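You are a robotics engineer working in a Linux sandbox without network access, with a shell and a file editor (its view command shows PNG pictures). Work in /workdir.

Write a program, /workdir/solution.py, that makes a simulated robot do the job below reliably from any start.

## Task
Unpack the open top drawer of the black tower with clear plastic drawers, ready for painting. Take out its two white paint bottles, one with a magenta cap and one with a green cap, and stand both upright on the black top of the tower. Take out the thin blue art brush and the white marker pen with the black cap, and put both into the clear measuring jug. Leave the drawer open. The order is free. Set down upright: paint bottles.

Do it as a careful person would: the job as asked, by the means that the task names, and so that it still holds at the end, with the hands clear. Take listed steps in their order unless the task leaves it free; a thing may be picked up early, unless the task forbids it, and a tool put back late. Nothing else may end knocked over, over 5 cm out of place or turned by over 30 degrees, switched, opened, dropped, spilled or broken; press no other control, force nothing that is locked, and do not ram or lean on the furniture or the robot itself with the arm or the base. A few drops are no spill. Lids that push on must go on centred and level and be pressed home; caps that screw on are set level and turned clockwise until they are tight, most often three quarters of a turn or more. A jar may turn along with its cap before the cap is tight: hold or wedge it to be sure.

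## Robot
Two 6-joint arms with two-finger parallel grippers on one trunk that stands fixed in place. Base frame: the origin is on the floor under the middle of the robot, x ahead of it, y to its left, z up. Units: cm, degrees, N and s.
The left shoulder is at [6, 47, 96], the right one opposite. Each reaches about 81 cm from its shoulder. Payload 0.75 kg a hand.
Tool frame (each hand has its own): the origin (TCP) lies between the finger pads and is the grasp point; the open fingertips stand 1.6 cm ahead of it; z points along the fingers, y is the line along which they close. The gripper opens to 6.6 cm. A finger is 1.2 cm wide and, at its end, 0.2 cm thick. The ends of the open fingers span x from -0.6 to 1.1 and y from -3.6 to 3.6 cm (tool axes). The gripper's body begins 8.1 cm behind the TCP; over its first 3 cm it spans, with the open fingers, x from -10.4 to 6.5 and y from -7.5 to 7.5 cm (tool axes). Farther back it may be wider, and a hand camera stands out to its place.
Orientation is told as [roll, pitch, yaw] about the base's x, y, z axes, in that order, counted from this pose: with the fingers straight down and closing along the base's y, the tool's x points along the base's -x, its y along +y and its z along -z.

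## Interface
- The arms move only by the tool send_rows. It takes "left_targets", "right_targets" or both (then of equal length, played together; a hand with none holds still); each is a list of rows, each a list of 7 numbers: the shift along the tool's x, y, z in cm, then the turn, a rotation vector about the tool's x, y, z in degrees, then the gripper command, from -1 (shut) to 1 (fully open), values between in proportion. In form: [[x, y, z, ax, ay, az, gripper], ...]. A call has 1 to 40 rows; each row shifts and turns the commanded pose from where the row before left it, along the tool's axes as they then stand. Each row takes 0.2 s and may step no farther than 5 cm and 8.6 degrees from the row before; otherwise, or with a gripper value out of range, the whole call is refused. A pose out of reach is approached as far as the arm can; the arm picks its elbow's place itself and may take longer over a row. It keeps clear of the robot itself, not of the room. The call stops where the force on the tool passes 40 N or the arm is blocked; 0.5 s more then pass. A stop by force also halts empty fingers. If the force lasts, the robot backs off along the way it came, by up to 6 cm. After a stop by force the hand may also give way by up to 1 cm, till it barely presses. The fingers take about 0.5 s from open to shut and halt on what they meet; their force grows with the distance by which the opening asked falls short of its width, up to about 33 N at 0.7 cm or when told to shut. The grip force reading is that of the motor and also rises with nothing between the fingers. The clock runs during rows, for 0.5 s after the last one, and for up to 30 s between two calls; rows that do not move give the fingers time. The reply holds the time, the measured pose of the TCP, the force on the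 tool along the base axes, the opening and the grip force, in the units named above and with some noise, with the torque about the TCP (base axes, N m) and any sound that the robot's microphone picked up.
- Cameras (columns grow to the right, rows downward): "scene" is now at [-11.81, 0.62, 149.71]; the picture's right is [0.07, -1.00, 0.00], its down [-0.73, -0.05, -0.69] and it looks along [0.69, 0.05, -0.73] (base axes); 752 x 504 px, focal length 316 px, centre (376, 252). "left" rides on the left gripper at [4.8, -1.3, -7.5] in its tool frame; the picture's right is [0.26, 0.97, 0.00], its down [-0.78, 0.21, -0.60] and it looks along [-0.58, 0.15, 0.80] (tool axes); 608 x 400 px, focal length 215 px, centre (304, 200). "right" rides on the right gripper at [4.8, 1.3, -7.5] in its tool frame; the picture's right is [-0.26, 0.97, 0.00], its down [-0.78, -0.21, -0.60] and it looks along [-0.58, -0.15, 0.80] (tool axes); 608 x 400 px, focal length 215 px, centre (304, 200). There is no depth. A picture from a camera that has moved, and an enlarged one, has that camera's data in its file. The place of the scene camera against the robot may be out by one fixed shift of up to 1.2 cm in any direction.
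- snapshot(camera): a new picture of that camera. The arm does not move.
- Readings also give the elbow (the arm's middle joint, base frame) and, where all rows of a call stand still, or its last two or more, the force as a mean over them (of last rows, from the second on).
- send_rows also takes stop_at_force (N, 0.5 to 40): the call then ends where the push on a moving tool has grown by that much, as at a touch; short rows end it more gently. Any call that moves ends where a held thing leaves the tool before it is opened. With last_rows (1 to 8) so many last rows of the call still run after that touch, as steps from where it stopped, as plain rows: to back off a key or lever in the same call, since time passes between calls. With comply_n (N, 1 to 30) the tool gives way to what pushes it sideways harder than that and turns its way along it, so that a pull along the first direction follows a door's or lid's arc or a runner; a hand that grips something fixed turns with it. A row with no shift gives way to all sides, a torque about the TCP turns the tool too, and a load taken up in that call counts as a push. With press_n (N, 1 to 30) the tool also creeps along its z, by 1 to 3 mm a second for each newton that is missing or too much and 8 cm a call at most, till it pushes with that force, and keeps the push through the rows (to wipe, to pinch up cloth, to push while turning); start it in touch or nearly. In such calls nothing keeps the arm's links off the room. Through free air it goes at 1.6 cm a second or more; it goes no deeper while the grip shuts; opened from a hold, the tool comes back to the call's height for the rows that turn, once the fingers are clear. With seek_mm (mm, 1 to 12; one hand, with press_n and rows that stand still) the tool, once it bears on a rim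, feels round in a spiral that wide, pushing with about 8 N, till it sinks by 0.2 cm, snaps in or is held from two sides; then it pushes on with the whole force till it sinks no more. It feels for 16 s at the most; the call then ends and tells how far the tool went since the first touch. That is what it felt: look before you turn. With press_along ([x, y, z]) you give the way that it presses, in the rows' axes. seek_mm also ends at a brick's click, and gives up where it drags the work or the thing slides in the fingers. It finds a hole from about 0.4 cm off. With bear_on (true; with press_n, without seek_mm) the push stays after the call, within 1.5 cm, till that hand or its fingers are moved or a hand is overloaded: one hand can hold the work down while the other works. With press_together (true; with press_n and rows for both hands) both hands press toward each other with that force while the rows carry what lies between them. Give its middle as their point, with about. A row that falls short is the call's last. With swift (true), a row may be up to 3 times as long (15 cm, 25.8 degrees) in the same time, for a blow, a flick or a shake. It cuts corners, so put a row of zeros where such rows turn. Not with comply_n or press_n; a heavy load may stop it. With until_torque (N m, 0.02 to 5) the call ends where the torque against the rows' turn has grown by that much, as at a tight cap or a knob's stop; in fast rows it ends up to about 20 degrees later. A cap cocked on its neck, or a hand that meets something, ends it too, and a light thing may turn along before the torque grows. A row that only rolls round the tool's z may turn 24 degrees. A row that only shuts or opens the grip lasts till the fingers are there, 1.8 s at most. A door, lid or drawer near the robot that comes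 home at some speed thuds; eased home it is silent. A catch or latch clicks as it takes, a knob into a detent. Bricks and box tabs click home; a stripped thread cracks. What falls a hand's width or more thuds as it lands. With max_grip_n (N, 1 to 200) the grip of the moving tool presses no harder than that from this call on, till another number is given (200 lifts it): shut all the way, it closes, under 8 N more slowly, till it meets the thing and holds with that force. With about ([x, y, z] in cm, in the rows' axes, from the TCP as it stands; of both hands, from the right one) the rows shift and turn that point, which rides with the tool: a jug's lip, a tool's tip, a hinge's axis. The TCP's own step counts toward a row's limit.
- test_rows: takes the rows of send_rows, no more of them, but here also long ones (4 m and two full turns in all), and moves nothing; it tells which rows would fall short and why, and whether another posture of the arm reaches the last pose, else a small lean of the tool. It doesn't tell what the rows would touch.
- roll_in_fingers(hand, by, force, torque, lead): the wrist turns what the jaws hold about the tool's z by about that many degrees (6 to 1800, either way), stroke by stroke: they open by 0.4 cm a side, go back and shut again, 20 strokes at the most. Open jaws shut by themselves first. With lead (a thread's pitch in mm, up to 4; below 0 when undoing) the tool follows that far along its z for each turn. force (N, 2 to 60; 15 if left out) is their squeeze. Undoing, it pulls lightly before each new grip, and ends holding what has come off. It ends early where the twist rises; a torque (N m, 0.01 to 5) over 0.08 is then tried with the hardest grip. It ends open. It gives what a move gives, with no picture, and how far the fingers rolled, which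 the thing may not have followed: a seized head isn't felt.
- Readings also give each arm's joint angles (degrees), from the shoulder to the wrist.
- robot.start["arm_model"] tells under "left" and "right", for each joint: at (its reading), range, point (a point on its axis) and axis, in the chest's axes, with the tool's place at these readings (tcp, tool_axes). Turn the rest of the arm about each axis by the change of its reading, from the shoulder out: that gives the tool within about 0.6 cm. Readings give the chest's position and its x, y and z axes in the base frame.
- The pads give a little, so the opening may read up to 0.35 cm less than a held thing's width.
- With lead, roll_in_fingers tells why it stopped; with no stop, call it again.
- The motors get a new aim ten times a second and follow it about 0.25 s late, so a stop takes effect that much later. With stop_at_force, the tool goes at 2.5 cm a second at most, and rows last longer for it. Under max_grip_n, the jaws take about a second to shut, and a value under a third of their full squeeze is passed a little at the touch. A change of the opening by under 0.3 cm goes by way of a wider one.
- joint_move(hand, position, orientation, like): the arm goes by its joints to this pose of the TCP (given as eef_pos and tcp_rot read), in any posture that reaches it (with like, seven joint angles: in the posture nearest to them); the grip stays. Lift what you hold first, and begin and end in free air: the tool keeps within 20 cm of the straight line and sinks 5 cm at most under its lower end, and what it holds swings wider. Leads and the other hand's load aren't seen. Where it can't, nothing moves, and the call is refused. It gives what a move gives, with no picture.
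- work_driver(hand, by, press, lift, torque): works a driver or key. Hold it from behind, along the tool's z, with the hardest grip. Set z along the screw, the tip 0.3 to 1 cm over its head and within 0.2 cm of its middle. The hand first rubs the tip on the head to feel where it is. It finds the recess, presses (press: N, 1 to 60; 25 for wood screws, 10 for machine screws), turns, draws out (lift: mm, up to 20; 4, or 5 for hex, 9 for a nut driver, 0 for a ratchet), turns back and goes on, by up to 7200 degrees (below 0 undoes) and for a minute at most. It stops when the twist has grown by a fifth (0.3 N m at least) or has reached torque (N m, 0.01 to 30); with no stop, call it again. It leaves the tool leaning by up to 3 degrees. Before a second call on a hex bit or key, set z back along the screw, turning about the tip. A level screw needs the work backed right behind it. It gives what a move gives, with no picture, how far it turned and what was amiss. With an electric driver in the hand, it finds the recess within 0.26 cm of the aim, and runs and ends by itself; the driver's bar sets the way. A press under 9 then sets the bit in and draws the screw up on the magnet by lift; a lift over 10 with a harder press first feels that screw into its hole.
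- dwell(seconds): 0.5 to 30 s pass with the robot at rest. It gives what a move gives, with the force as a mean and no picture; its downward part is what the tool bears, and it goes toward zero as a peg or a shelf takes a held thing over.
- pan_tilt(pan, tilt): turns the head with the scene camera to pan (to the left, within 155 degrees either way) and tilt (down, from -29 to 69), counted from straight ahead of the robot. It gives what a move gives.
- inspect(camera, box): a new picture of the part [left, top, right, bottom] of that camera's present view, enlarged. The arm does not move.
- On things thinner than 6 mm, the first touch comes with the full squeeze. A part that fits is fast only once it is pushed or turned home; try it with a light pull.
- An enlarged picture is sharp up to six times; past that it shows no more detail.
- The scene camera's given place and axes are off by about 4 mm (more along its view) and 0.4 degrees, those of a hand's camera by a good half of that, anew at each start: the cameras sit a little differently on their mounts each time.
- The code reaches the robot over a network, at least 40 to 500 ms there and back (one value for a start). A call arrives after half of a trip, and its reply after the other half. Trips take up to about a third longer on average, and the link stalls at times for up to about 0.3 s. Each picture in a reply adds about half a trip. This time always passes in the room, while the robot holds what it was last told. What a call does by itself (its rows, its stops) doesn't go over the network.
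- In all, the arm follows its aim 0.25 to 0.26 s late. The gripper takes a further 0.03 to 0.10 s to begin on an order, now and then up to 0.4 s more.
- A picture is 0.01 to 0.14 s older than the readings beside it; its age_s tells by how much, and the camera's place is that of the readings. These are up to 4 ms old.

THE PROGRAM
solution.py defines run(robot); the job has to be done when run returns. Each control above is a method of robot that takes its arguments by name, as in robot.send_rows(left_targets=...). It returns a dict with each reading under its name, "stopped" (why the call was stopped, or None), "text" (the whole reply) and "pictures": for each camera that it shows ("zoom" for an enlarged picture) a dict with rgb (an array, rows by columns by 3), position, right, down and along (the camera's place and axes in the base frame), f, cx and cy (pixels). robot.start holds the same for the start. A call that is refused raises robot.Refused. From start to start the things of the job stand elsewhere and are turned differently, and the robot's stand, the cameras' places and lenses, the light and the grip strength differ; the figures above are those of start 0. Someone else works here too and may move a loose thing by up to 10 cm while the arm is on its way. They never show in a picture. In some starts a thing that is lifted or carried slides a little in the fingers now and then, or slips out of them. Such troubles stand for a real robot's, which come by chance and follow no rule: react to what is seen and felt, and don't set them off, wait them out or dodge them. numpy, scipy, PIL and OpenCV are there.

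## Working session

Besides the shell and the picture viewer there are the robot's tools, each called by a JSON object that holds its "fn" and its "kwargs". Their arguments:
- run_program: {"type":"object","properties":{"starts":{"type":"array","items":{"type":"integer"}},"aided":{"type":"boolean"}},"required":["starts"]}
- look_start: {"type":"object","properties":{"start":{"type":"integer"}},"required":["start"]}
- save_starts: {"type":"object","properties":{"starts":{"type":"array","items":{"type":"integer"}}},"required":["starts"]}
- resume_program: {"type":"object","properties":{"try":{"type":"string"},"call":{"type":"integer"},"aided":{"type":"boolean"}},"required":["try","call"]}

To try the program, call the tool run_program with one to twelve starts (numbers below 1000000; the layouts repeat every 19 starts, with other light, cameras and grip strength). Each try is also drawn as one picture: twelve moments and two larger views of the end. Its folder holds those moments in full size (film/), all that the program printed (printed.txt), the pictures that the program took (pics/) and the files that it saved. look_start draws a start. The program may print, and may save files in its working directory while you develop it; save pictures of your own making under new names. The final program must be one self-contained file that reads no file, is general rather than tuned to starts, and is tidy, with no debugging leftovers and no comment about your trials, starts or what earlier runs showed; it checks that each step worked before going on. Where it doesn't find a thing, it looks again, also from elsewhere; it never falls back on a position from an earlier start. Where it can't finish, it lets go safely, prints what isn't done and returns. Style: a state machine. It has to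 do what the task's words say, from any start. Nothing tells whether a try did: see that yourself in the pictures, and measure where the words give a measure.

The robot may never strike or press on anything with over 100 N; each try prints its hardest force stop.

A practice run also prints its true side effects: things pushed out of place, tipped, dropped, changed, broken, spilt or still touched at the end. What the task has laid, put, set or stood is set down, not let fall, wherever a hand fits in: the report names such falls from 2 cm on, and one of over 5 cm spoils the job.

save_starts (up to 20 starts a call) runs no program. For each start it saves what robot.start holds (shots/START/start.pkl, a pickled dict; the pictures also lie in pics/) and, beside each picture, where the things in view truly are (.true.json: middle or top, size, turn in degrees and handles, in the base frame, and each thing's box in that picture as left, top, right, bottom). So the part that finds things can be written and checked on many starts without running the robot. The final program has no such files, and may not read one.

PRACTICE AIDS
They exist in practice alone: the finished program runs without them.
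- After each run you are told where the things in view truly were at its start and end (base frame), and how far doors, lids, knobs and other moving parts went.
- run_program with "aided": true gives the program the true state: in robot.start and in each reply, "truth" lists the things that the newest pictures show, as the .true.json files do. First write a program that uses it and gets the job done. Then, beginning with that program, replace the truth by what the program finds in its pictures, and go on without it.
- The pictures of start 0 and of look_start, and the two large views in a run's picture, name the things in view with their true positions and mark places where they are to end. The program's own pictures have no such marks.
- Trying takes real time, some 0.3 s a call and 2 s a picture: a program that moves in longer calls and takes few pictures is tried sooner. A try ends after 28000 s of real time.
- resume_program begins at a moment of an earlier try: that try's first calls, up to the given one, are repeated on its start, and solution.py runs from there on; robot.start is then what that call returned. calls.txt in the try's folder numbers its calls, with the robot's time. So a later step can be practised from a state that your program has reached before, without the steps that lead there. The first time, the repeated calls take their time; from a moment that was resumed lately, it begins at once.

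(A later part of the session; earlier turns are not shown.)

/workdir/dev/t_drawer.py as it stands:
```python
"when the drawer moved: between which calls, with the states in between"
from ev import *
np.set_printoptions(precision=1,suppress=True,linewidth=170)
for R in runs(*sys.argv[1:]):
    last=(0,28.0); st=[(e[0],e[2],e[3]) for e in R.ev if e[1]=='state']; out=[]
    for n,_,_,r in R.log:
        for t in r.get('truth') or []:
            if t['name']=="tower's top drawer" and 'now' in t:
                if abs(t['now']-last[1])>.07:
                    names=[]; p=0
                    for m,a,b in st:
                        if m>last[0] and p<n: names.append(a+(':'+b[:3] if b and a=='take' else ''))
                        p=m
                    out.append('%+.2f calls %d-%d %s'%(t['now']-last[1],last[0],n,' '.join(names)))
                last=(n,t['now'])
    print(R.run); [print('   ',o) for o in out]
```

{"fn": "run_program", "kwargs": {"starts": [30,36,39,26,49,50,51,46,58,55,68,42], "aided": true}}

```text
start 30: the program ran to its end; ended at 467 s after 161 calls; force stops 0; side effects: none; picture: runs/017_start30/film.png
truly, at the start (base frame, cm): magenta paint bottle middle [38.0, 12.1, 73.9], turned 89.0 degrees; sea green paint bottle middle [45.0, 28.6, 73.9], turned 74.0 degrees; art brush middle [58.5, 14.3, 67.0], turned -111.0 degrees; measuring jug middle [53.1, -1.9, 95.2], turned 6.0 degrees; marker pen middle [34.7, 20.5, 67.5], turned 135.0 degrees; lid middle [38.0, 12.1, 80.8], turned 89.0 degrees; lid middle [45.0, 28.6, 80.8], turned 74.0 degrees
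truly, at the end (base frame, cm): magenta paint bottle middle [61.4, 10.1, 95.4], turned 139.0 degrees; plastic drawer tower top top [66.0, -2.3, 88.0], turned -135.0 degrees; sea green paint bottle middle [66.1, 17.3, 95.4], turned -31.0 degrees; art brush middle [53.7, -2.2, 97.7], turned 156.0 degrees; measuring jug middle [53.1, -1.9, 95.2], turned 6.0 degrees; marker pen middle [52.1, -4.0, 95.1], turned 23.0 degrees; lid middle [61.4, 10.1, 102.2], turned 139.0 degrees; lid middle [66.1, 17.3, 102.2], turned -31.0 degrees; marker cap middle [51.9, -1.7, 90.6], turned 23.0 degrees; tower's top drawer middle [45.9, 17.8, 72.9], slid to 27.63 (shut 0.0, open 30.4)
truly, parts that move: tower's top drawer slides from 0 (shut) to 304 (open) mm: 280 at the start, 276.3 to 280 on the way, 276.3 at the end; tower's second drawer slides from 0 (shut) to 304 (open) mm: 0 at the start, 0 to 0 on the way, 0 at the end; tower's third drawer slides from 0 (shut) to 304 (open) mm: 0 at the start, 0 to 0 on the way, 0 at the end
take: the magenta paint bottle has left the fingers
survey: stopped in row 1 (left hand): the held thing left the tool; the commanded pose is now the measured one
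take_aim: the art brush is not where it was
All four things are in their places.

start 36: the program ran to its end; ended at 363 s after 139 calls; force stops 0; side effects: none; picture: runs/017_start36/film.png
truly, at the start (base frame, cm): magenta paint bottle middle [35.8, 6.4, 73.9], turned -33.0 degrees; sea green paint bottle middle [47.0, 19.4, 73.9], turned 11.0 degrees; art brush middle [57.8, 13.5, 67.0], turned -154.0 degrees; measuring jug middle [56.5, 2.6, 95.2], turned 174.0 degrees; marker pen middle [34.7, 20.5, 67.5], turned 135.0 degrees; lid middle [35.8, 6.4, 80.8], turned -33.0 degrees; lid middle [47.0, 19.4, 80.8], turned 11.0 degrees
truly, at the end (base frame, cm): magenta paint bottle middle [65.4, 14.9, 95.4], turned 57.0 degrees; plastic drawer tower top top [66.0, -2.3, 88.0], turned -135.0 degrees; sea green paint bottle middle [48.4, -3.8, 95.4], turned -23.0 degrees; art brush middle [57.0, 4.8, 97.8], turned 152.0 degrees; measuring jug middle [56.5, 2.6, 95.2], turned 174.0 degrees; marker pen middle [57.7, 0.3, 95.2], turned 29.0 degrees; lid middle [65.4, 14.9, 102.2], turned 57.0 degrees; lid middle [48.4, -3.8, 102.2], turned -23.0 degrees; marker cap middle [57.8, 2.5, 90.6], turned 29.0 degrees; tower's top drawer middle [45.8, 17.8, 72.9], slid to 27.71 (shut 0.0, open 30.4)
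truly, parts that move: tower's top drawer slides from 0 (shut) to 304 (open) mm: 280 at the start, 277.1 to 280 on the way, 277.1 at the end; tower's second drawer slides from 0 (shut) to 304 (open) mm: 0 at the start, 0 to 0 on the way, 0 at the end; tower's third drawer slides from 0 (shut) to 304 (open) mm: 0 at the start, 0 to 0 on the way, 0 at the end
All four things are in their places.

start 39: the program ran to its end; ended at 531 s after 193 calls; force stops 0; side effects: none; picture: runs/017_start39/film.png
truly, at the start (base frame, cm): magenta paint bottle middle [44.2, -28.7, 73.9], turned -67.0 degrees; plastic drawer tower top top [55.0, -48.3, 88.0], turned -180.0 degrees; sea green paint bottle middle [63.0, -22.3, 73.9], turned -117.0 degrees; art brush middle [55.5, -19.9, 67.0], turned 90.0 degrees; measuring jug middle [47.0, -41.8, 95.2], turned 8.0 degrees; marker pen middle [49.1, -10.0, 67.5], turned 90.0 degrees; lid middle [44.2, -28.7, 80.8], turned -67.0 degrees
truly, at the end (base frame, cm): magenta paint bottle middle [67.4, -36.7, 95.4], turned 17.0 degrees; sea green paint bottle middle [43.8, -60.9, 95.4], turned -147.0 degrees; art brush middle [47.4, -14.7, 67.0], turned 107.0 degrees; measuring jug middle [47.1, -41.8, 95.2], turned 9.0 degrees; marker pen middle [46.0, -43.1, 94.0], turned -149.0 degrees; marker cap middle [47.0, -45.4, 98.5], turned -149.0 degrees
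truly, parts that move: tower's top drawer slides from 0 (shut) to 304 (open) mm: 280 at the start, 280 to 281.5 on the way, 281.4 at the end; tower's second drawer slides from 0 (shut) to 304 (open) mm: 0 at the start, 0 to 0 on the way, 0 at the end
carry: stopped in row 7 (right hand): the held thing left the tool; the commanded pose is now the measured one
carry: stopped in row 14 (right hand): the held thing left the tool; the commanded pose is now the measured one
take: the fingers have missed the art brush
Not done: art brush

start 26: the program ran to its end; ended at 478 s after 151 calls; force stops 0; side effects: none; picture: runs/017_start26/film.png
truly, at the start (base frame, cm): magenta paint bottle middle [42.1, 2.3, 73.9], turned 123.0 degrees; plastic drawer tower top top [66.0, -2.3, 88.0], turned -135.0 degrees; sea green paint bottle middle [54.4, 30.8, 73.9], turned 19.0 degrees; art brush middle [48.4, 18.0, 67.0], turned -87.0 degrees; measuring jug middle [56.7, 1.9, 95.2], turned 161.0 degrees; marker pen middle [34.7, 20.5, 67.5], turned 135.0 degrees
truly, at the end (base frame, cm): magenta paint bottle middle [66.0, 14.6, 95.4], turned 162.0 degrees; sea green paint bottle middle [46.7, -2.7, 95.4], turned -49.0 degrees; art brush middle [57.9, -0.4, 97.7], turned -92.0 degrees; measuring jug middle [56.7, 1.9, 95.2], turned 162.0 degrees; marker pen middle [60.2, 0.8, 94.8], turned 29.0 degrees; lid middle [46.7, -2.7, 102.2], turned -49.0 degrees; lid middle [66.0, 14.6, 102.2], turned 162.0 degrees; tower's top drawer middle [45.7, 17.9, 72.9], slid to 27.83 (shut 0.0, open 30.4); marker cap middle [57.5, 1.7, 90.6], turned 29.0 degrees
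truly, parts that move: tower's top drawer slides from 0 (shut) to 304 (open) mm: 280 at the start, 278.3 to 280 on the way, 278.3 at the end; tower's second drawer slides from 0 (shut) to 304 (open) mm: 0 at the start, 0 to 0 on the way, 0 at the end
carry: stopped in row 10 (left hand): the held thing left the tool; the commanded pose is now the measured one
take_aim: the art brush is not where it was
All four things are in their places.

start 49: the program ran to its end; ended at 598 s after 198 calls; force stops 0; side effects: tower drawer4 was changed; picture: runs/017_start49/film.png
truly, at the start (base frame, cm): magenta paint bottle middle [38.0, 12.1, 73.9], turned 89.0 degrees; sea green paint bottle middle [45.0, 28.6, 73.9], turned 74.0 degrees; art brush middle [58.5, 14.3, 67.0], turned -111.0 degrees; measuring jug middle [53.1, -1.9, 95.2], turned 6.0 degrees; marker pen middle [34.7, 20.5, 67.5], turned 135.0 degrees; lid middle [38.0, 12.1, 80.8], turned 89.0 degrees; lid middle [45.0, 28.6, 80.8], turned 74.0 degrees
truly, at the end (base frame, cm): magenta paint bottle middle [61.0, 9.8, 95.4], turned 135.0 degrees; plastic drawer tower top top [66.0, -2.3, 88.0], turned -135.0 degrees; sea green paint bottle middle [65.4, 16.7, 95.4], turned -25.0 degrees; art brush middle [62.1, 12.0, 67.0], turned -111.0 degrees; measuring jug middle [53.2, -1.9, 95.2], turned 6.0 degrees; marker pen middle [53.5, -2.8, 95.1], turned 47.0 degrees; lid middle [65.4, 16.7, 102.2], turned -25.0 degrees; lid middle [61.0, 9.8, 102.2], turned 135.0 degrees; tower's top drawer middle [46.5, 17.2, 72.9], slid to 26.74 (shut 0.0, open 30.4); marker cap middle [51.1, -2.6, 90.6], turned 47.0 degrees
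truly, parts that move: tower's top drawer slides from 0 (shut) to 304 (open) mm: 280 at the start, 267.2 to 280 on the way, 267.4 at the end; tower's second drawer slides from 0 (shut) to 304 (open) mm: 0 at the start, 0 to 0 on the way, 0 at the end; tower's third drawer slides from 0 (shut) to 304 (open) mm: 0 at the start, 0 to 0 on the way, 0 at the end
take: the fingers have missed the art brush
take: the fingers have missed the art brush
take: out of reach
take: the fingers have missed the art brush
approach: no grasp with room for the hand
approach: no grasp with room for the hand
Not done: art brush

start 50: the program ran to its end; ended at 339 s after 136 calls; force stops 0; side effects: none; picture: runs/017_start50/film.png
truly, at the start (base frame, cm): magenta paint bottle middle [42.4, 7.1, 73.9], turned -70.0 degrees; plastic drawer tower top top [66.0, -2.3, 88.0], turned -135.0 degrees; sea green paint bottle middle [56.4, 24.0, 73.9], turned 175.0 degrees; art brush middle [58.0, 14.9, 67.0], turned 38.0 degrees; measuring jug middle [60.0, 3.3, 95.2], turned -143.0 degrees; marker pen middle [34.7, 20.5, 67.5], turned 135.0 degrees
truly, at the end (base frame, cm): magenta paint bottle middle [66.2, 15.9, 95.4], turned -45.0 degrees; sea green paint bottle middle [47.7, -2.8, 95.4], turned 138.0 degrees; art brush middle [58.1, 7.2, 99.2], turned -31.0 degrees; measuring jug middle [60.0, 3.3, 95.2], turned -143.0 degrees; marker pen middle [62.9, 2.8, 95.2], turned 56.0 degrees; lid middle [66.2, 15.9, 102.2], turned -45.0 degrees; lid middle [47.7, -2.8, 102.2], turned 138.0 degrees; tower's top drawer middle [45.9, 17.7, 72.9], slid to 27.53 (shut 0.0, open 30.4); marker cap middle [60.8, 3.5, 90.6], turned 56.0 degrees
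truly, parts that move: tower's top drawer slides from 0 (shut) to 304 (open) mm: 280 at the start, 275.3 to 280 on the way, 275.3 at the end; tower's second drawer slides from 0 (shut) to 304 (open) mm: 0 at the start, 0 to 0 on the way, 0 at the end; tower's third drawer slides from 0 (shut) to 304 (open) mm: 0 at the start, 0 to 0 on the way, 0 at the end
All four things are in their places.

start 51: the program ran to its end; ended at 527 s after 161 calls; force stops 0; side effects: none; picture: runs/017_start51/film.png
truly, at the start (base frame, cm): magenta paint bottle middle [40.2, 4.8, 73.9], turned 74.0 degrees; plastic drawer tower top top [66.0, -2.3, 88.0], turned -135.0 degrees; sea green paint bottle middle [54.2, 30.1, 73.9], turned -57.0 degrees; art brush middle [58.1, 15.2, 67.0], turned 66.0 degrees; measuring jug middle [51.9, -1.3, 95.2], turned -100.0 degrees; marker pen middle [34.7, 20.5, 67.5], turned 135.0 degrees
truly, at the end (base frame, cm): magenta paint bottle middle [64.0, 11.8, 95.4], turned 119.0 degrees; sea green paint bottle middle [65.3, 19.8, 95.4], turned -142.0 degrees; art brush middle [54.6, 0.3, 97.9], turned -37.0 degrees; measuring jug middle [51.9, -1.3, 95.2], turned -100.0 degrees; marker pen middle [53.6, -1.3, 95.0], turned 49.0 degrees; lid middle [65.3, 19.8, 102.2], turned -142.0 degrees; lid middle [64.0, 11.8, 102.2], turned 119.0 degrees; tower's top drawer middle [46.2, 17.4, 72.9], slid to 27.07 (shut 0.0, open 30.4); marker cap middle [51.2, -0.4, 90.6], turned 49.0 degrees
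truly, parts that move: tower's top drawer slides from 0 (shut) to 304 (open) mm: 280 at the start, 270.7 to 280 on the way, 270.7 at the end; tower's second drawer slides from 0 (shut) to 304 (open) mm: 0 at the start, 0 to 0 on the way, 0 at the end; tower's third drawer slides from 0 (shut) to 304 (open) mm: 0 at the start, 0 to 0 on the way, 0 at the end
learn_arm: out of reach
take: the fingers have missed the art brush
take_aim: the art brush is not where it was
All four things are in their places.

start 46: the program ran to its end; ended at 347 s after 130 calls; force stops 0; side effects: none; picture: runs/017_start46/film.png
truly, at the start (base frame, cm): magenta paint bottle middle [36.9, 7.8, 73.9], turned 103.0 degrees; plastic drawer tower top top [66.0, -2.3, 88.0], turned -135.0 degrees; sea green paint bottle middle [54.2, 27.8, 73.9], turned 10.0 degrees; art brush middle [49.9, 15.8, 67.0], turned 141.0 degrees; measuring jug middle [55.4, -2.6, 95.2], turned 55.0 degrees; marker pen middle [34.7, 20.5, 67.5], turned 135.0 degrees; lid middle [36.9, 7.8, 80.8], turned 103.0 degrees
truly, at the end (base frame, cm): magenta paint bottle middle [64.3, 12.0, 95.4], turned 169.0 degrees; plastic drawer tower top top [66.0, -2.3, 88.0], turned -135.0 degrees; sea green paint bottle middle [57.6, 9.2, 95.4], turned -77.0 degrees; art brush middle [55.8, -5.3, 97.8], turned -26.0 degrees; measuring jug middle [55.4, -2.6, 95.2], turned 55.0 degrees; marker pen middle [56.6, -4.3, 95.2], turned 47.0 degrees; lid middle [57.6, 9.2, 102.2], turned -77.0 degrees; lid middle [64.3, 12.0, 102.2], turned 169.0 degrees; tower's top drawer middle [45.6, 18.0, 72.9], slid to 27.99 (shut 0.0, open 30.4); marker cap middle [54.3, -4.0, 90.6], turned 47.0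 degrees
truly, parts that move: tower's top drawer slides from 0 (shut) to 304 (open) mm: 280 at the start, 279.8 to 280 on the way, 279.9 at the end; tower's second drawer slides from 0 (shut) to 304 (open) mm: 0 at the start, 0 to 0 on the way, 0 at the end
take_aim: the art brush is not where it was
All four things are in their places.

start 58: the program ran to its end; ended at 430 s after 161 calls; force stops 0; side effects: none; picture: runs/017_start58/film.png
truly, at the start (base frame, cm): magenta paint bottle middle [44.2, -28.7, 73.9], turned -67.0 degrees; plastic drawer tower top top [55.0, -48.3, 88.0], turned -180.0 degrees; sea green paint bottle middle [63.0, -22.3, 73.9], turned -117.0 degrees; art brush middle [55.5, -19.9, 67.0], turned 90.0 degrees; measuring jug middle [47.0, -41.8, 95.2], turned 8.0 degrees; marker pen middle [49.1, -10.0, 67.5], turned 90.0 degrees
truly, at the end (base frame, cm): magenta paint bottle middle [67.4, -36.6, 95.4], turned 17.0 degrees; sea green paint bottle middle [42.9, -61.1, 95.4], turned -151.0 degrees; art brush middle [46.2, -43.8, 97.7], turned -56.0 degrees; measuring jug middle [47.0, -41.8, 95.2], turned 9.0 degrees; marker pen middle [47.2, -43.2, 95.1], turned 64.0 degrees; marker cap middle [45.1, -42.0, 90.6], turned 64.0 degrees; lid middle [42.9, -61.1, 102.2], turned -151.0 degrees
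truly, parts that move: tower's top drawer slides from 0 (shut) to 304 (open) mm: 280 at the start, 280 to 282.4 on the way, 282.4 at the end; tower's second drawer slides from 0 (shut) to 304 (open) mm: 0 at the start, 0 to 0 on the way, 0 at the end
All four things are in their places.

start 55: the program ran to its end; ended at 355 s after 138 calls; force stops 0; side effects: none; picture: runs/017_start55/film.png
truly, at the start (base frame, cm): magenta paint bottle middle [35.8, 6.4, 73.9], turned -33.0 degrees; plastic drawer tower top top [66.0, -2.3, 88.0], turned -135.0 degrees; sea green paint bottle middle [47.0, 19.4, 73.9], turned 11.0 degrees; art brush middle [57.8, 13.5, 67.0], turned -154.0 degrees; measuring jug middle [56.5, 2.6, 95.2], turned 174.0 degrees; marker pen middle [34.7, 20.5, 67.5], turned 135.0 degrees; lid middle [35.8, 6.4, 80.8], turned -33.0 degrees; lid middle [47.0, 19.4, 80.8], turned 11.0 degrees
truly, at the end (base frame, cm): magenta paint bottle middle [65.7, 14.9, 95.4], turned 54.0 degrees; plastic drawer tower top top [66.0, -2.3, 88.0], turned -135.0 degrees; sea green paint bottle middle [46.8, -3.1, 95.4], turned -15.0 degrees; art brush middle [55.8, 1.6, 98.0], turned 129.0 degrees; measuring jug middle [57.2, 1.5, 95.2], turned 179.0 degrees; marker pen middle [59.4, 1.0, 94.2], turned 32.0 degrees; lid middle [46.8, -3.1, 102.2], turned -15.0 degrees; lid middle [65.7, 14.9, 102.2], turned 54.0 degrees; marker cap middle [57.1, 3.6, 90.5], turned 32.0 degrees; tower's top drawer middle [45.7, 18.0, 72.9], slid to 27.87 (shut 0.0, open 30.4)
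truly, parts that move: tower's top drawer slides from 0 (shut) to 304 (open) mm: 280 at the start, 278.7 to 280.1 on the way, 278.7 at the end; tower's second drawer slides from 0 (shut) to 304 (open) mm: 0 at the start, 0 to 0 on the way, 0 at the end; tower's third drawer slides from 0 (shut) to 304 (open) mm: 0 at the start, 0 to 0 on the way, 0 at the end
All four things are in their places.

start 68: the program ran to its end; ended at 396 s after 135 calls; force stops 0; side effects: none; picture: runs/017_start68/film.png
truly, at the start (base frame, cm): magenta paint bottle middle [38.0, 12.1, 73.9], turned 89.0 degrees; sea green paint bottle middle [45.0, 28.6, 73.9], turned 74.0 degrees; art brush middle [58.5, 14.3, 67.0], turned -111.0 degrees; measuring jug middle [53.1, -1.9, 95.2], turned 6.0 degrees; marker pen middle [34.7, 20.5, 67.5], turned 135.0 degrees; lid middle [38.0, 12.1, 80.8], turned 89.0 degrees; lid middle [45.0, 28.6, 80.8], turned 74.0 degrees
truly, at the end (base frame, cm): magenta paint bottle middle [62.3, 11.9, 95.4], turned 139.0 degrees; sea green paint bottle middle [66.8, 18.9, 95.4], turned -36.0 degrees; art brush middle [53.5, -2.9, 97.8], turned -53.0 degrees; measuring jug middle [53.2, -1.9, 95.2], turned 6.0 degrees; marker pen middle [52.4, -4.2, 95.2], turned 25.0 degrees; lid middle [62.3, 11.9, 102.2], turned 139.0 degrees; lid middle [66.8, 18.9, 102.2], turned -36.0 degrees; marker cap middle [51.7, -2.3, 90.6], turned 25.0 degrees; tower's top drawer middle [45.7, 18.0, 72.9], slid to 27.88 (shut 0.0, open 30.4)
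truly, parts that move: tower's top drawer slides from 0 (shut) to 304 (open) mm: 280 at the start, 278.8 to 280 on the way, 278.8 at the end; tower's second drawer slides from 0 (shut) to 304 (open) mm: 0 at the start, 0 to 0 on the way, 0 at the end
take_aim: the art brush is not where it was
All four things are in their places.

start 42: the program ran to its end; ended at 348 s after 123 calls; force stops 0; side effects: none; picture: runs/017_start42/film.png
truly, at the start (base frame, cm): magenta paint bottle middle [24.7, 18.5, 73.9], turned 21.0 degrees; plastic drawer tower top top [66.0, -2.3, 88.0], turned -135.0 degrees; sea green paint bottle middle [57.6, 22.3, 73.9], turned 57.0 degrees; art brush middle [47.3, 12.0, 67.0], turned 122.0 degrees; measuring jug middle [61.9, 13.2, 95.2], turned -141.0 degrees; marker pen middle [34.7, 20.5, 67.5], turned 135.0 degrees; lid middle [24.7, 18.5, 80.8], turned 21.0 degrees
truly, at the end (base frame, cm): magenta paint bottle middle [49.0, -2.7, 95.4], turned 142.0 degrees; sea green paint bottle middle [52.8, 3.8, 95.4], turned 43.0 degrees; art brush middle [63.1, 11.9, 97.8], turned -56.0 degrees; measuring jug middle [62.0, 13.2, 95.2], turned -141.0 degrees; marker pen middle [64.9, 13.0, 95.2], turned 65.0 degrees; lid middle [52.8, 3.8, 102.2], turned 43.0 degrees; marker cap middle [62.8, 13.6, 90.6], turned 65.0 degrees; tower's top drawer middle [45.6, 18.0, 72.9], slid to 27.95 (shut 0.0, open 30.4); lid middle [49.0, -2.7, 102.2], turned 142.0 degrees
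truly, parts that move: tower's top drawer slides from 0 (shut) to 304 (open) mm: 280 at the start, 279.3 to 280 on the way, 279.5 at the end; tower's second drawer slides from 0 (shut) to 304 (open) mm: 0 at the start, 0 to 0 on the way, 0 at the end
All four things are in their places.
```

```bash
cd /workdir/dev; for s in 49 51 39; do echo "--- $s"; grep -v "find_upright\|find_jug\|find_lying \(mag\|gre\|mar\)\|find_in_jug marker\|end survey\|end recover\|== recover" ../runs/017_start$s/trace.txt | sed -n '/== approach art/,$p' | grep -v "end take_aim\|end approach\|^\[[0-9]*\] == \(take_aim\|approach\)" | head -62 | cut -c1-170; done; python3 t_drawer.py 017_start49 017_start51 017_start50
```

```text
--- 49
[104]    best_grasp [ 0.   15.5  86.    0.92  0.72  3.29 -0.3 ] cost 19.9
[104]    best_detour [ 1.    2.51 54.27  0.24 -0.33  3.09 -0.82] cost 11.0
[107]    calibrate 12.9 [-0.45  0.11 -0.12 -0.07 -0.36 -0.02]
[107]    find_near art bru [26] 0.85 [ 21.49 -16.05  66.99] [-0.41  0.91  0.  ]
[107]    find_lying art bru 66.5 [26] 0.78 [ 21.47 -16.06  66.95] [-0.41  0.91  0.  ]
[107] == take art brush
[113]    touch True from 69.38 to 68.39 tips 66.54
[117]    touch True from 68.29 to 68.11 tips 66.54
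[119]    end take tcp [ 22.11 -10.68  73.57] q [-35.3  54.   75.4  49.1  41.2  78.2] gap 0.0 front 47.2 cpu 0.1
[119] PRINT take: the fingers have missed the art brush
[119] == survey art brush
[122]    calibrate 25.9 [ 0.09  0.03 -0.03 -0.1   0.21  0.07]
[123]    find_lying art bru 66.5 [27, 28] 0.83 [ 20.1  -17.34  66.95] [-0.48  0.88  0.  ]
[123]    best_grasp [ 0.   15.5  94.    0.8   0.95  2.09 -0.32] cost 29.5
[123]    best_detour [ 1.    3.44 54.72  0.5  -0.46  2.27 -1.  ] cost 18.0
[126]    calibrate 10.1 [ 0.39 -0.03  0.05  0.15  0.43 -0.08]
[126]    find_near art bru [29] 0.67 [ 19.92 -17.3   67.01] [-0.47  0.88  0.  ]
[126]    find_lying art bru 66.5 [29] 0.48 [ 20.23 -17.85  66.95] [-0.47  0.88  0.  ]
[126] == take art brush
[132]    touch True from 69.66 to 68.80 tips 66.84
[137]    touch True from 68.66 to 68.40 tips 66.78
[140]    end take tcp [ 19.83 -11.24  74.47] q [-34.2  54.2  73.8  48.5  35.3  81.1] gap 0.0 front 47.2 cpu 0.2
[140] PRINT take: the fingers have missed the art brush
[140] == survey art brush
[143]    calibrate 25.7 [ 0.18 -0.12 -0.1   0.12 -0.16 -0.1 ]
[144]    find_lying art bru 66.5 [30, 31] 0.73 [ 18.99 -17.24  66.95] [-0.45  0.89  0.  ]
[144]    best_grasp [ 0.   15.5  62.    1.    1.    2.63  0.42] cost 43.1
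[144]    best_detour [ 1.    3.78 57.45  0.1  -0.61  1.85 -1.  ] cost 19.4
[147]    calibrate 11.4 [ 0.06  0.03 -0.01  0.02  0.03  0.21]
[147]    find_near art bru [32] 0.64 [ 18.73 -17.41  67.01] [-0.44  0.9   0.  ]
[147]    find_lying art bru 66.5 [32] 0.48 [ 19.01 -17.92  66.95] [-0.44  0.9   0.  ]
[147]    best_grasp [ 0.   15.5  62.    1.    1.    1.58  0.42] cost 46.8
[147]    best_detour [ 1.    4.22 57.24  0.25 -0.66  2.66 -1.  ] cost 21.1
[150]    calibrate 11.9 [ 0.02  0.03 -0.    0.26 -0.04  0.18]
[150]    find_near art bru [33] 0.73 [ 18.66 -17.15  67.04] [-0.44  0.9   0.  ]
[150]    find_lying art bru 66.5 [33] 0.58 [ 18.89 -17.89  66.95] [-0.43  0.9   0.  ]
[150] == take art brush
[157]    touch True from 69.98 to 69.28 tips 67.04
[162]    touch True from 68.96 to 68.74 tips 67.03
[163]    end take tcp [ 16.92 -12.94  68.62] q [-31.   65.6  63.3  45.   26.   84.6] gap 1.03 front 46.7 cpu 0.1
[163] PRINT take: out of reach
[163] == survey art brush
[166]    calibrate 27.2 [ 0.05  0.01  0.04 -0.22 -0.23 -0.09]
[167]    find_lying art bru 66.5 [34, 35] 0.79 [ 18.69 -17.31  66.95] [-0.43  0.9   0.  ]
[167]    best_grasp [ 0.   15.5  62.    0.96  1.    2.6   0.43] cost 44.5
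[167]    best_detour [ 1.    4.56 58.75  0.25 -0.71  2.53 -0.99] cost 19.9
[170]    calibrate 11.2 [-0.03  0.03 -0.   -0.11  0.01 -0.23]
[170]    find_near art bru [36] 0.68 [ 18.39 -17.04  67.12] [-0.42  0.91  0.  ]
[170]    find_lying art bru 66.5 [36] 0.51 [ 18.3  -17.08  66.95] [-0.42  0.91  0.  ]
[170] == take art brush
[176]    touch True from 70.07 to 69.25 tips 66.98
[181]    touch True from 69.16 to 68.75 tips 67.01
[185]    touch True from 68.58 to 68.64 tips 67.02
[188]    end take tcp [ 18.84 -10.75  74.48] q [-32.3  53.1  76.3  43.4  25.4  84.9] gap 0.0 front 46.2 cpu 0.2
[188] PRINT take: the fingers have missed the art brush
[188] == survey art brush
[191]    calibrate 29.3 [-0.   -0.   -0.02  0.    0.05  0.05]
[192]    find_lying art bru 66.5 [37, 38] 0.73 [ 17.34 -17.81  66.95] [-0.4   0.92  0.  ]
[192]    best_grasp [ 0.   15.5  62.    0.6   1.    3.27  0.69] cost 332.4
[192]    best_detour [ 0.    8.14 50.45  0.22 -0.47  1.55  0.05] cost inf
[192] PRINT approach: no grasp with room for the hand
[192] == survey art brush
--- 51
[100]    best_grasp [ 0.   15.5  94.    0.34  0.75  2.32 -0.07] cost 19.0
[100]    best_detour [ 1.    5.94 50.97  0.    0.25  3.4   0.71] cost 11.0
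[103]    calibrate 9.8 [ 0.13  0.02  0.1  -0.03  0.28 -0.3 ]
[103]    find_near art bru [26] 0.71 [13.97  3.21 66.94] [ 0.35 -0.94  0.  ]
[103]    find_lying art bru 66.5 [26] 0.54 [13.7   3.93 66.95] [ 0.35 -0.94  0.  ]
[103] == take art brush
[109]    touch True from 69.23 to 68.47 tips 66.77
[113]    touch True from 68.37 to 68.22 tips 66.74
[115]    end take tcp [19.21 -4.04 73.64] q [-24.   54.1  77.  -57.3  35.9 -75.2] gap 0.0 front 47.2 cpu 0.1
[115] PRINT take: the fingers have missed the art brush
[115] == survey art brush
[118]    calibrate 24.4 [ 0.25  0.03 -0.09 -0.03 -0.03  0.22]
[119]    find_lying art bru 66.5 [27, 28] 0.62 [11.17  2.97 66.95] [ 0.41 -0.91  0.  ]
[119]    best_grasp [ 0.   15.5  86.    0.15  1.    3.22 -0.06] cost 22.3
[119]    best_detour [ 1.    7.52 66.29  0.26  0.86  2.34  0.26] cost 17.9
[122]    calibrate 14.5 [ 0.05 -0.13 -0.05  1.31  0.36  0.01]
[122]    find_near art bru [29] 0.26 [ 9.71  2.3  67.5 ] [ 0.42 -0.91  0.  ]
[122]    find_lying art bru 66.5 [29] 0.67 [15.3   1.14 66.95] [ 0.68 -0.73  0.  ]
[122] PRINT take_aim: the art brush is not where it was
[122] == survey art brush
[126]    calibrate 29.2 [-0.05  0.07  0.08 -0.35  0.13 -0.08]
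[127]    find_lying art bru 66.5 [30, 31] 0.88 [15.5   1.38 66.95] [ 0.67 -0.74  0.  ]
[127]    best_grasp [ 0.   15.5  86.    0.19  0.36  2.84 -0.17] cost 7.9
[130]    calibrate 10.4 [ 0.03 -0.1   0.08 -0.   -0.12 -0.24]
[130]    find_near art bru [32] 0.92 [15.48  0.99 66.74] [ 0.68 -0.73  0.  ]
[130]    find_lying art bru 66.5 [32] 0.92 [15.65  0.87 66.95] [ 0.68 -0.73  0.  ]
[130] == take art brush
[136]    touch True from 69.27 to 68.58 tips 66.59
[140]    touch True from 68.58 to 68.40 tips 66.60
[142]    end take tcp [ 26.16 -10.28  70.97] q [-24.9  52.6  76.4  -3.9  41.9  78. ] gap 0.66 front 46.7 cpu 0.1 held [-15.33  -0.     2.3 ] [ 1.    0.   -0.07]
[142] == carry art brush
[142]    best_put [ 0.85 -0.3  20.51 -0.52 -0.1   1.15] cost 4.6
[143]    end carry tcp [ 23.49  -6.47 101.75] q [-44.3  22.9  81.7  53.8  58.9 104.3] gap 0.66 front 46.7 cpu 2.7 held [-15.33  -0.     2.3 ] [ 1.    0.   -0.07]
[143] == check_load art brush
[144]    calibrate 8.3 [-0.01 -0.11 -0.07  0.34 -0.51  0.19]
[145]    find_held art bru [33, 34] 0.53 [28.78 -0.59 88.3 ] [-0.36 -0.43  0.83]
[145]    end check_load tcp [ 23.61  -6.48 101.79] q [-44.3  22.9  81.7  53.8  58.9 104.3] gap 0.66 front 46.7 cpu 2.5 held [-15.47   0.26   2.02] [ 1.   -0.01 -0.06]
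[145] == carry art brush
[145]    best_put [ 0.92 -0.07 20.13 -0.58 -0.14  1.17] cost 4.4
[146]    end carry tcp [ 12.99   3.2  121.15] q [-48.5  22.1  62.6  59.7  31.9 120.2] gap 0.66 front 46.7 cpu 2.4 held [-15.47   0.26   2.02] [ 1.   -0.01 -0.06]
[146] == check_load art brush
[147]    calibrate 0.0 [-0. -0.  0.  0. -0.  0.]
[148]    find_held art bru [35, 36] 0.61 [ 12.86   3.3  105.04] [-0.11 -0.04  0.99]
[148]    end check_load tcp [ 12.99   3.2  121.15] q [-48.5  22.1  62.6  59.7  31.9 120.2] gap 0.66 front 46.7 cpu 2.1 held [-15.87   0.42   2.71] [ 1.   -0.01 -0.05]
[148] == carry art brush
[148]    best_put [ 0.89 -0.16 24.31 -0.52 -0.16  0.99] cost 3.5
[149]    end carry tcp [ 11.32   6.58 109.49] q [-52.   29.   66.5  58.7  35.  116.5] gap 0.66 front 46.7 cpu 1.4 held [-15.87   0.42   2.71] [ 1.   -0.01 -0.05]
[149] == check_load art brush
[150]    calibrate 6.5 [-0.04  0.05 -0.05 -0.1  -0.13 -0.12]
[151]    find_held art bru [37, 38] 0.56 [14.52  7.69 93.94] [-0.32 -0.1   0.94]
[151]    end check_load tcp [ 11.35   6.65 109.47] q [-52.   29.   66.5  58.7  35.  116.5] gap 0.66 front 46.7 cpu 1.9 held [-15.7    0.33   2.42] [ 1.   -0.   -0.02]
[151] == set_down art brush
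[157]    end set_down tcp [ 16.08   8.5  109.82] q [-55.3  19.6  82.2  72.7  35.  100.1] gap 2.19 front 46.7 cpu 0.1
[157] == survey art brush
[160]    calibrate 29.5 [ 0.16  0.02 -0.01 -0.39  0.22 -0.06]
[161]    find_lying art bru 66.5 [39, 40] 0.20 [46.63 16.12 66.95] [-0.03 -1.    0.  ]
[161]    find_lying art bru 88.0 [39, 40] 0.31 [  7.65 -20.    88.45] [-1.    0.06  0.  ]
[161]    find_in_jug art bru [39, 40] 0.62 [15.32  7.13 88.9 ] [-0.53 -0.07  0.84]
[161] PRINT All four things are in their places.
--- 39
[155]    best_grasp [ 0.   15.5  86.    0.35  0.41  3.4   0.21] cost 9.4
[158]    calibrate 11.5 [ 0.03 -0.    0.14  0.    0.04  0.06]
[158]    find_near art bru [35] 0.92 [17.8 -0.3 66.6] [ 1. -0.  0.]
[158]    find_lying art bru 66.5 [35] 0.90 [18.01 -0.24 66.95] [ 1. -0.  0.]
[158]    best_grasp [ 0.   15.5  86.    0.19  0.43  2.79  0.23] cost 9.0
[161]    calibrate 11.9 [-0.03  0.02  0.03 -0.   -0.04  0.05]
[161]    find_near art bru [36] 0.91 [17.89 -0.32 66.53] [ 1.   -0.01  0.  ]
[161]    find_lying art bru 66.5 [36] 0.88 [17.99 -0.25 66.95] [ 1. -0.  0.]
[161]    best_grasp [ 0.   15.5  86.    0.08  0.44  3.    0.24] cost 9.3
[164]    calibrate 12.4 [-0.03 -0.01  0.04  0.07  0.03  0.06]
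[164]    find_near art bru [37] 0.99 [17.76 -0.31 66.59] [ 1. -0.  0.]
[164]    find_lying art bru 66.5 [37] 0.97 [17.97 -0.25 66.95] [ 1. -0.  0.]
[164] == take art brush
[172]    touch True from 69.15 to 68.44 tips 66.35
[176]    touch True from 68.39 to 68.15 tips 66.33
[178]    end take tcp [33.21  0.92 73.97] q [ 36.9  56.2  61.9 -12.   53.5 124. ] gap 0.0 front 47.2 cpu 0.1
[178] PRINT take: the fingers have missed the art brush
[178] == survey art brush
[181]    calibrate 21.3 [-0.05 -0.02 -0.06  0.06 -0.02 -0.2 ]
[182]    find_lying art bru 66.5 [38, 39] 0.17 [43.24 10.47 66.95] [-0.96 -0.29  0.  ]
[182] == survey art brush
[185]    calibrate 27.5 [-0.23  0.17  0.11  0.29 -0.21  0.46]
[186]    find_lying art bru 66.5 [40, 41] 0.14 [23.32  4.65 66.95] [0.96 0.28 0.  ]
[186] == survey art brush
[188]    calibrate 20.1 [-0.06  0.05  0.05 -0.32 -0.4  -0.13]
[189]    find_lying art bru 66.5 [42, 43] 0.17 [ 46.66 -11.75  66.95] [0.04 1.   0.  ]
[189] == survey art brush
[192]    calibrate 23.5 [-0.04  0.09  0.02  0.09  0.11 -0.12]
[193]    find_lying art bru 66.5 [44, 45] 0.36 [40.91  9.81 66.95] [-0.96 -0.28  0.  ]
[193] PRINT Not done: art brush
017_start49
    -0.07 calls 117-118 take:art
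    -0.10 calls 129-130 take:art
    -0.09 calls 135-136 take:art
    -0.10 calls 137-138 take:art
    -0.12 calls 154-155 take:art
    -0.11 calls 155-156 take:art
    -0.08 calls 159-160 take:art
    -0.13 calls 160-161 take:art
    -0.11 calls 173-174 take:art
    -0.08 calls 178-179 take:art
017_start51
    -0.23 calls 106-107 take:art
    -0.12 calls 133-134 take:art
    -0.09 calls 138-139 take:art
017_start50
    -0.08 calls 109-110 take:art
    -0.16 calls 110-111 take:art
    -0.07 calls 112-113 take:art
    -0.07 calls 116-117 take:art
```

```bash
cd /workdir; ls; ls runs | tail -30; wc -l src/* dev/prog.py; cat dev/wrap.py
```

```text
dev
pics
runs
shots
solution.py
src
src_v1
src_v2
src_v3
start0
tools_sum.py
v
012_start7
012_start8
012_start9
013_start16
013_start18
013_start21
013_start26
013_start30
013_start31
013_start32
013_start33
013_start35
013_start36
013_start39
013_start45
014_start45
015_start45
016_start45
017_start26
017_start30
017_start36
017_start39
017_start42
017_start46
017_start49
017_start50
017_start51
017_start55
017_start58
017_start68
   235 src/a_base.py
   388 src/b_plan.py
   197 src/c_view.py
   263 src/d_find.py
    80 src/e_hand.py
   357 src/f_job.py
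  1520 dev/prog.py
  3040 total
"""Development wrapper: logs calls, states, detections and views."""
import os; os.environ['OMP_NUM_THREADS']='1'
import pickle,time,functools,numpy as np,prog
from lib import Rec
np.set_printoptions(precision=2,suppress=True,linewidth=200)
def go(robot,entry=None):
    robot=Rec(robot); out=open('trace.txt','w'); ev=open('events.pkl','wb'); views=[]
    def say(*a): print(f'[{robot._n}]',*a,file=out,flush=True)
    def event(*a): pickle.dump((robot._n,)+a,ev); ev.flush()
    J=prog.Job; job=J(robot); prog.print=lambda *a:(print(*a),say('PRINT',*a))
    def vid(v):
        v=getattr(v,'orig',v)
        if not hasattr(v,'n'):
            v.n=len(views); views.append(1); event('view',v.n,v.pose,np.packbits(v.open),getattr(v,'call',None))
        return v.n
    oi=prog.View.__init__
    def init(s,*a): oi(s,*a); s.call=robot._n; s.orig=s
    prog.View.__init__=init
    def state(name):
        f=getattr(J,name)
        @functools.wraps(f)
        def g(s):
            t=time.process_time(); say('==',name,s.kind and s.kind.name)
            try: return f(s)
            finally:
                if s.world:
                    event('state',name,s.kind and s.kind.name,{k.name:(t.foot,t.axis) for k,t in s.world.things.items()},s.world.jug,s.world.handles,s.held and (s.held.foot,s.held.axis),s.hand.tool,s.arm.errors,s.arm.base)
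                    say('   end',name,'tcp',s.hand.tool[:3,3],'q',s.hand.q,'gap',s.hand.gap,'front',s.world.front,'cpu %.1f'%(time.process_time()-t),*(['held',s.held.foot,s.held.axis] if s.held else []))
        setattr(J,name,g)
    for n in [n for n in 'locate learn_arm survey approach take_aim take carry check_load set_down lay_down release recover give_up finish withdraw'.split() if hasattr(J,n)]: state(n)
    def finder(name):
        f=getattr(prog,name)
        def g(*a,**k):
            r=f(*a,**k); vs=([x for x in a if isinstance(x,list) and x and isinstance(x[0],prog.View)]+[[a[-1]]])[0]
            k0=a[0]; nm=getattr(getattr(k0,'kind',k0),'name',None) or ([k.name for k,o in prog.OUTLINES.items() if o is k0]+['cup' if k0 is prog.CUP_OUTLINE else 'jug'])[0]
            ids=[vid(v) for v in vs]; gr=[x for x in a if isinstance(x,float)]
            if not(name=='find_upright' and nm=='jug'):
                say('  ',name,nm[:7],*gr,ids,'%.2f'%r[0],*r[1:]); event('find',name,nm,ids,r,gr)
            return r
        setattr(prog,name,g)
    for n in 'find_upright find_lying find_near find_held find_in_jug find_jug'.split(): finder(n)
    oc=prog.calibrate
    def cal(arm,view,q,*a):
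        b=arm.tool(q); r=oc(arm,view,q,*a); say('   calibrate %.1f'%r[0],prog.untwist(prog.inv(b)@arm.tool(q))); return r
    prog.calibrate=cal
    for n in ('best_grasp','best_put','best_detour'):
        def mk(n,f):
            def g(s,*a): r=f(s,*a); say('  ',n,r[0],'cost %.1f'%r[-1]); return r
            return g
        setattr(prog.Choice,n,mk(n,getattr(prog.Choice,n)))
    of=prog.Hand.follow
    def fol(s,path):
        try: of(s,path)
        finally: event('follow',path[0],path[-1],s.q,s.lead,job.held is not None and job.kind.bottle,len(path))
    prog.Hand.follow=fol
    ot=prog.Hand.touch_down
    def td(s,*a):
        z=s.tool[2,3]; r=ot(s,*a); say('   touch',r,'from %.2f to %.2f'%(z,s.tool[2,3]),'tips %.2f'%prog.apply(s.tool,np.array([[x,y*(s.gap/2+.2),1.6] for x in(-.2,.5) for y in (-1,1)]))[:,2].min(),*(['foot',prog.apply(s.tool,job.held.foot)] if job.held else [])); return r
    prog.Hand.touch_down=td
    job.run()
```

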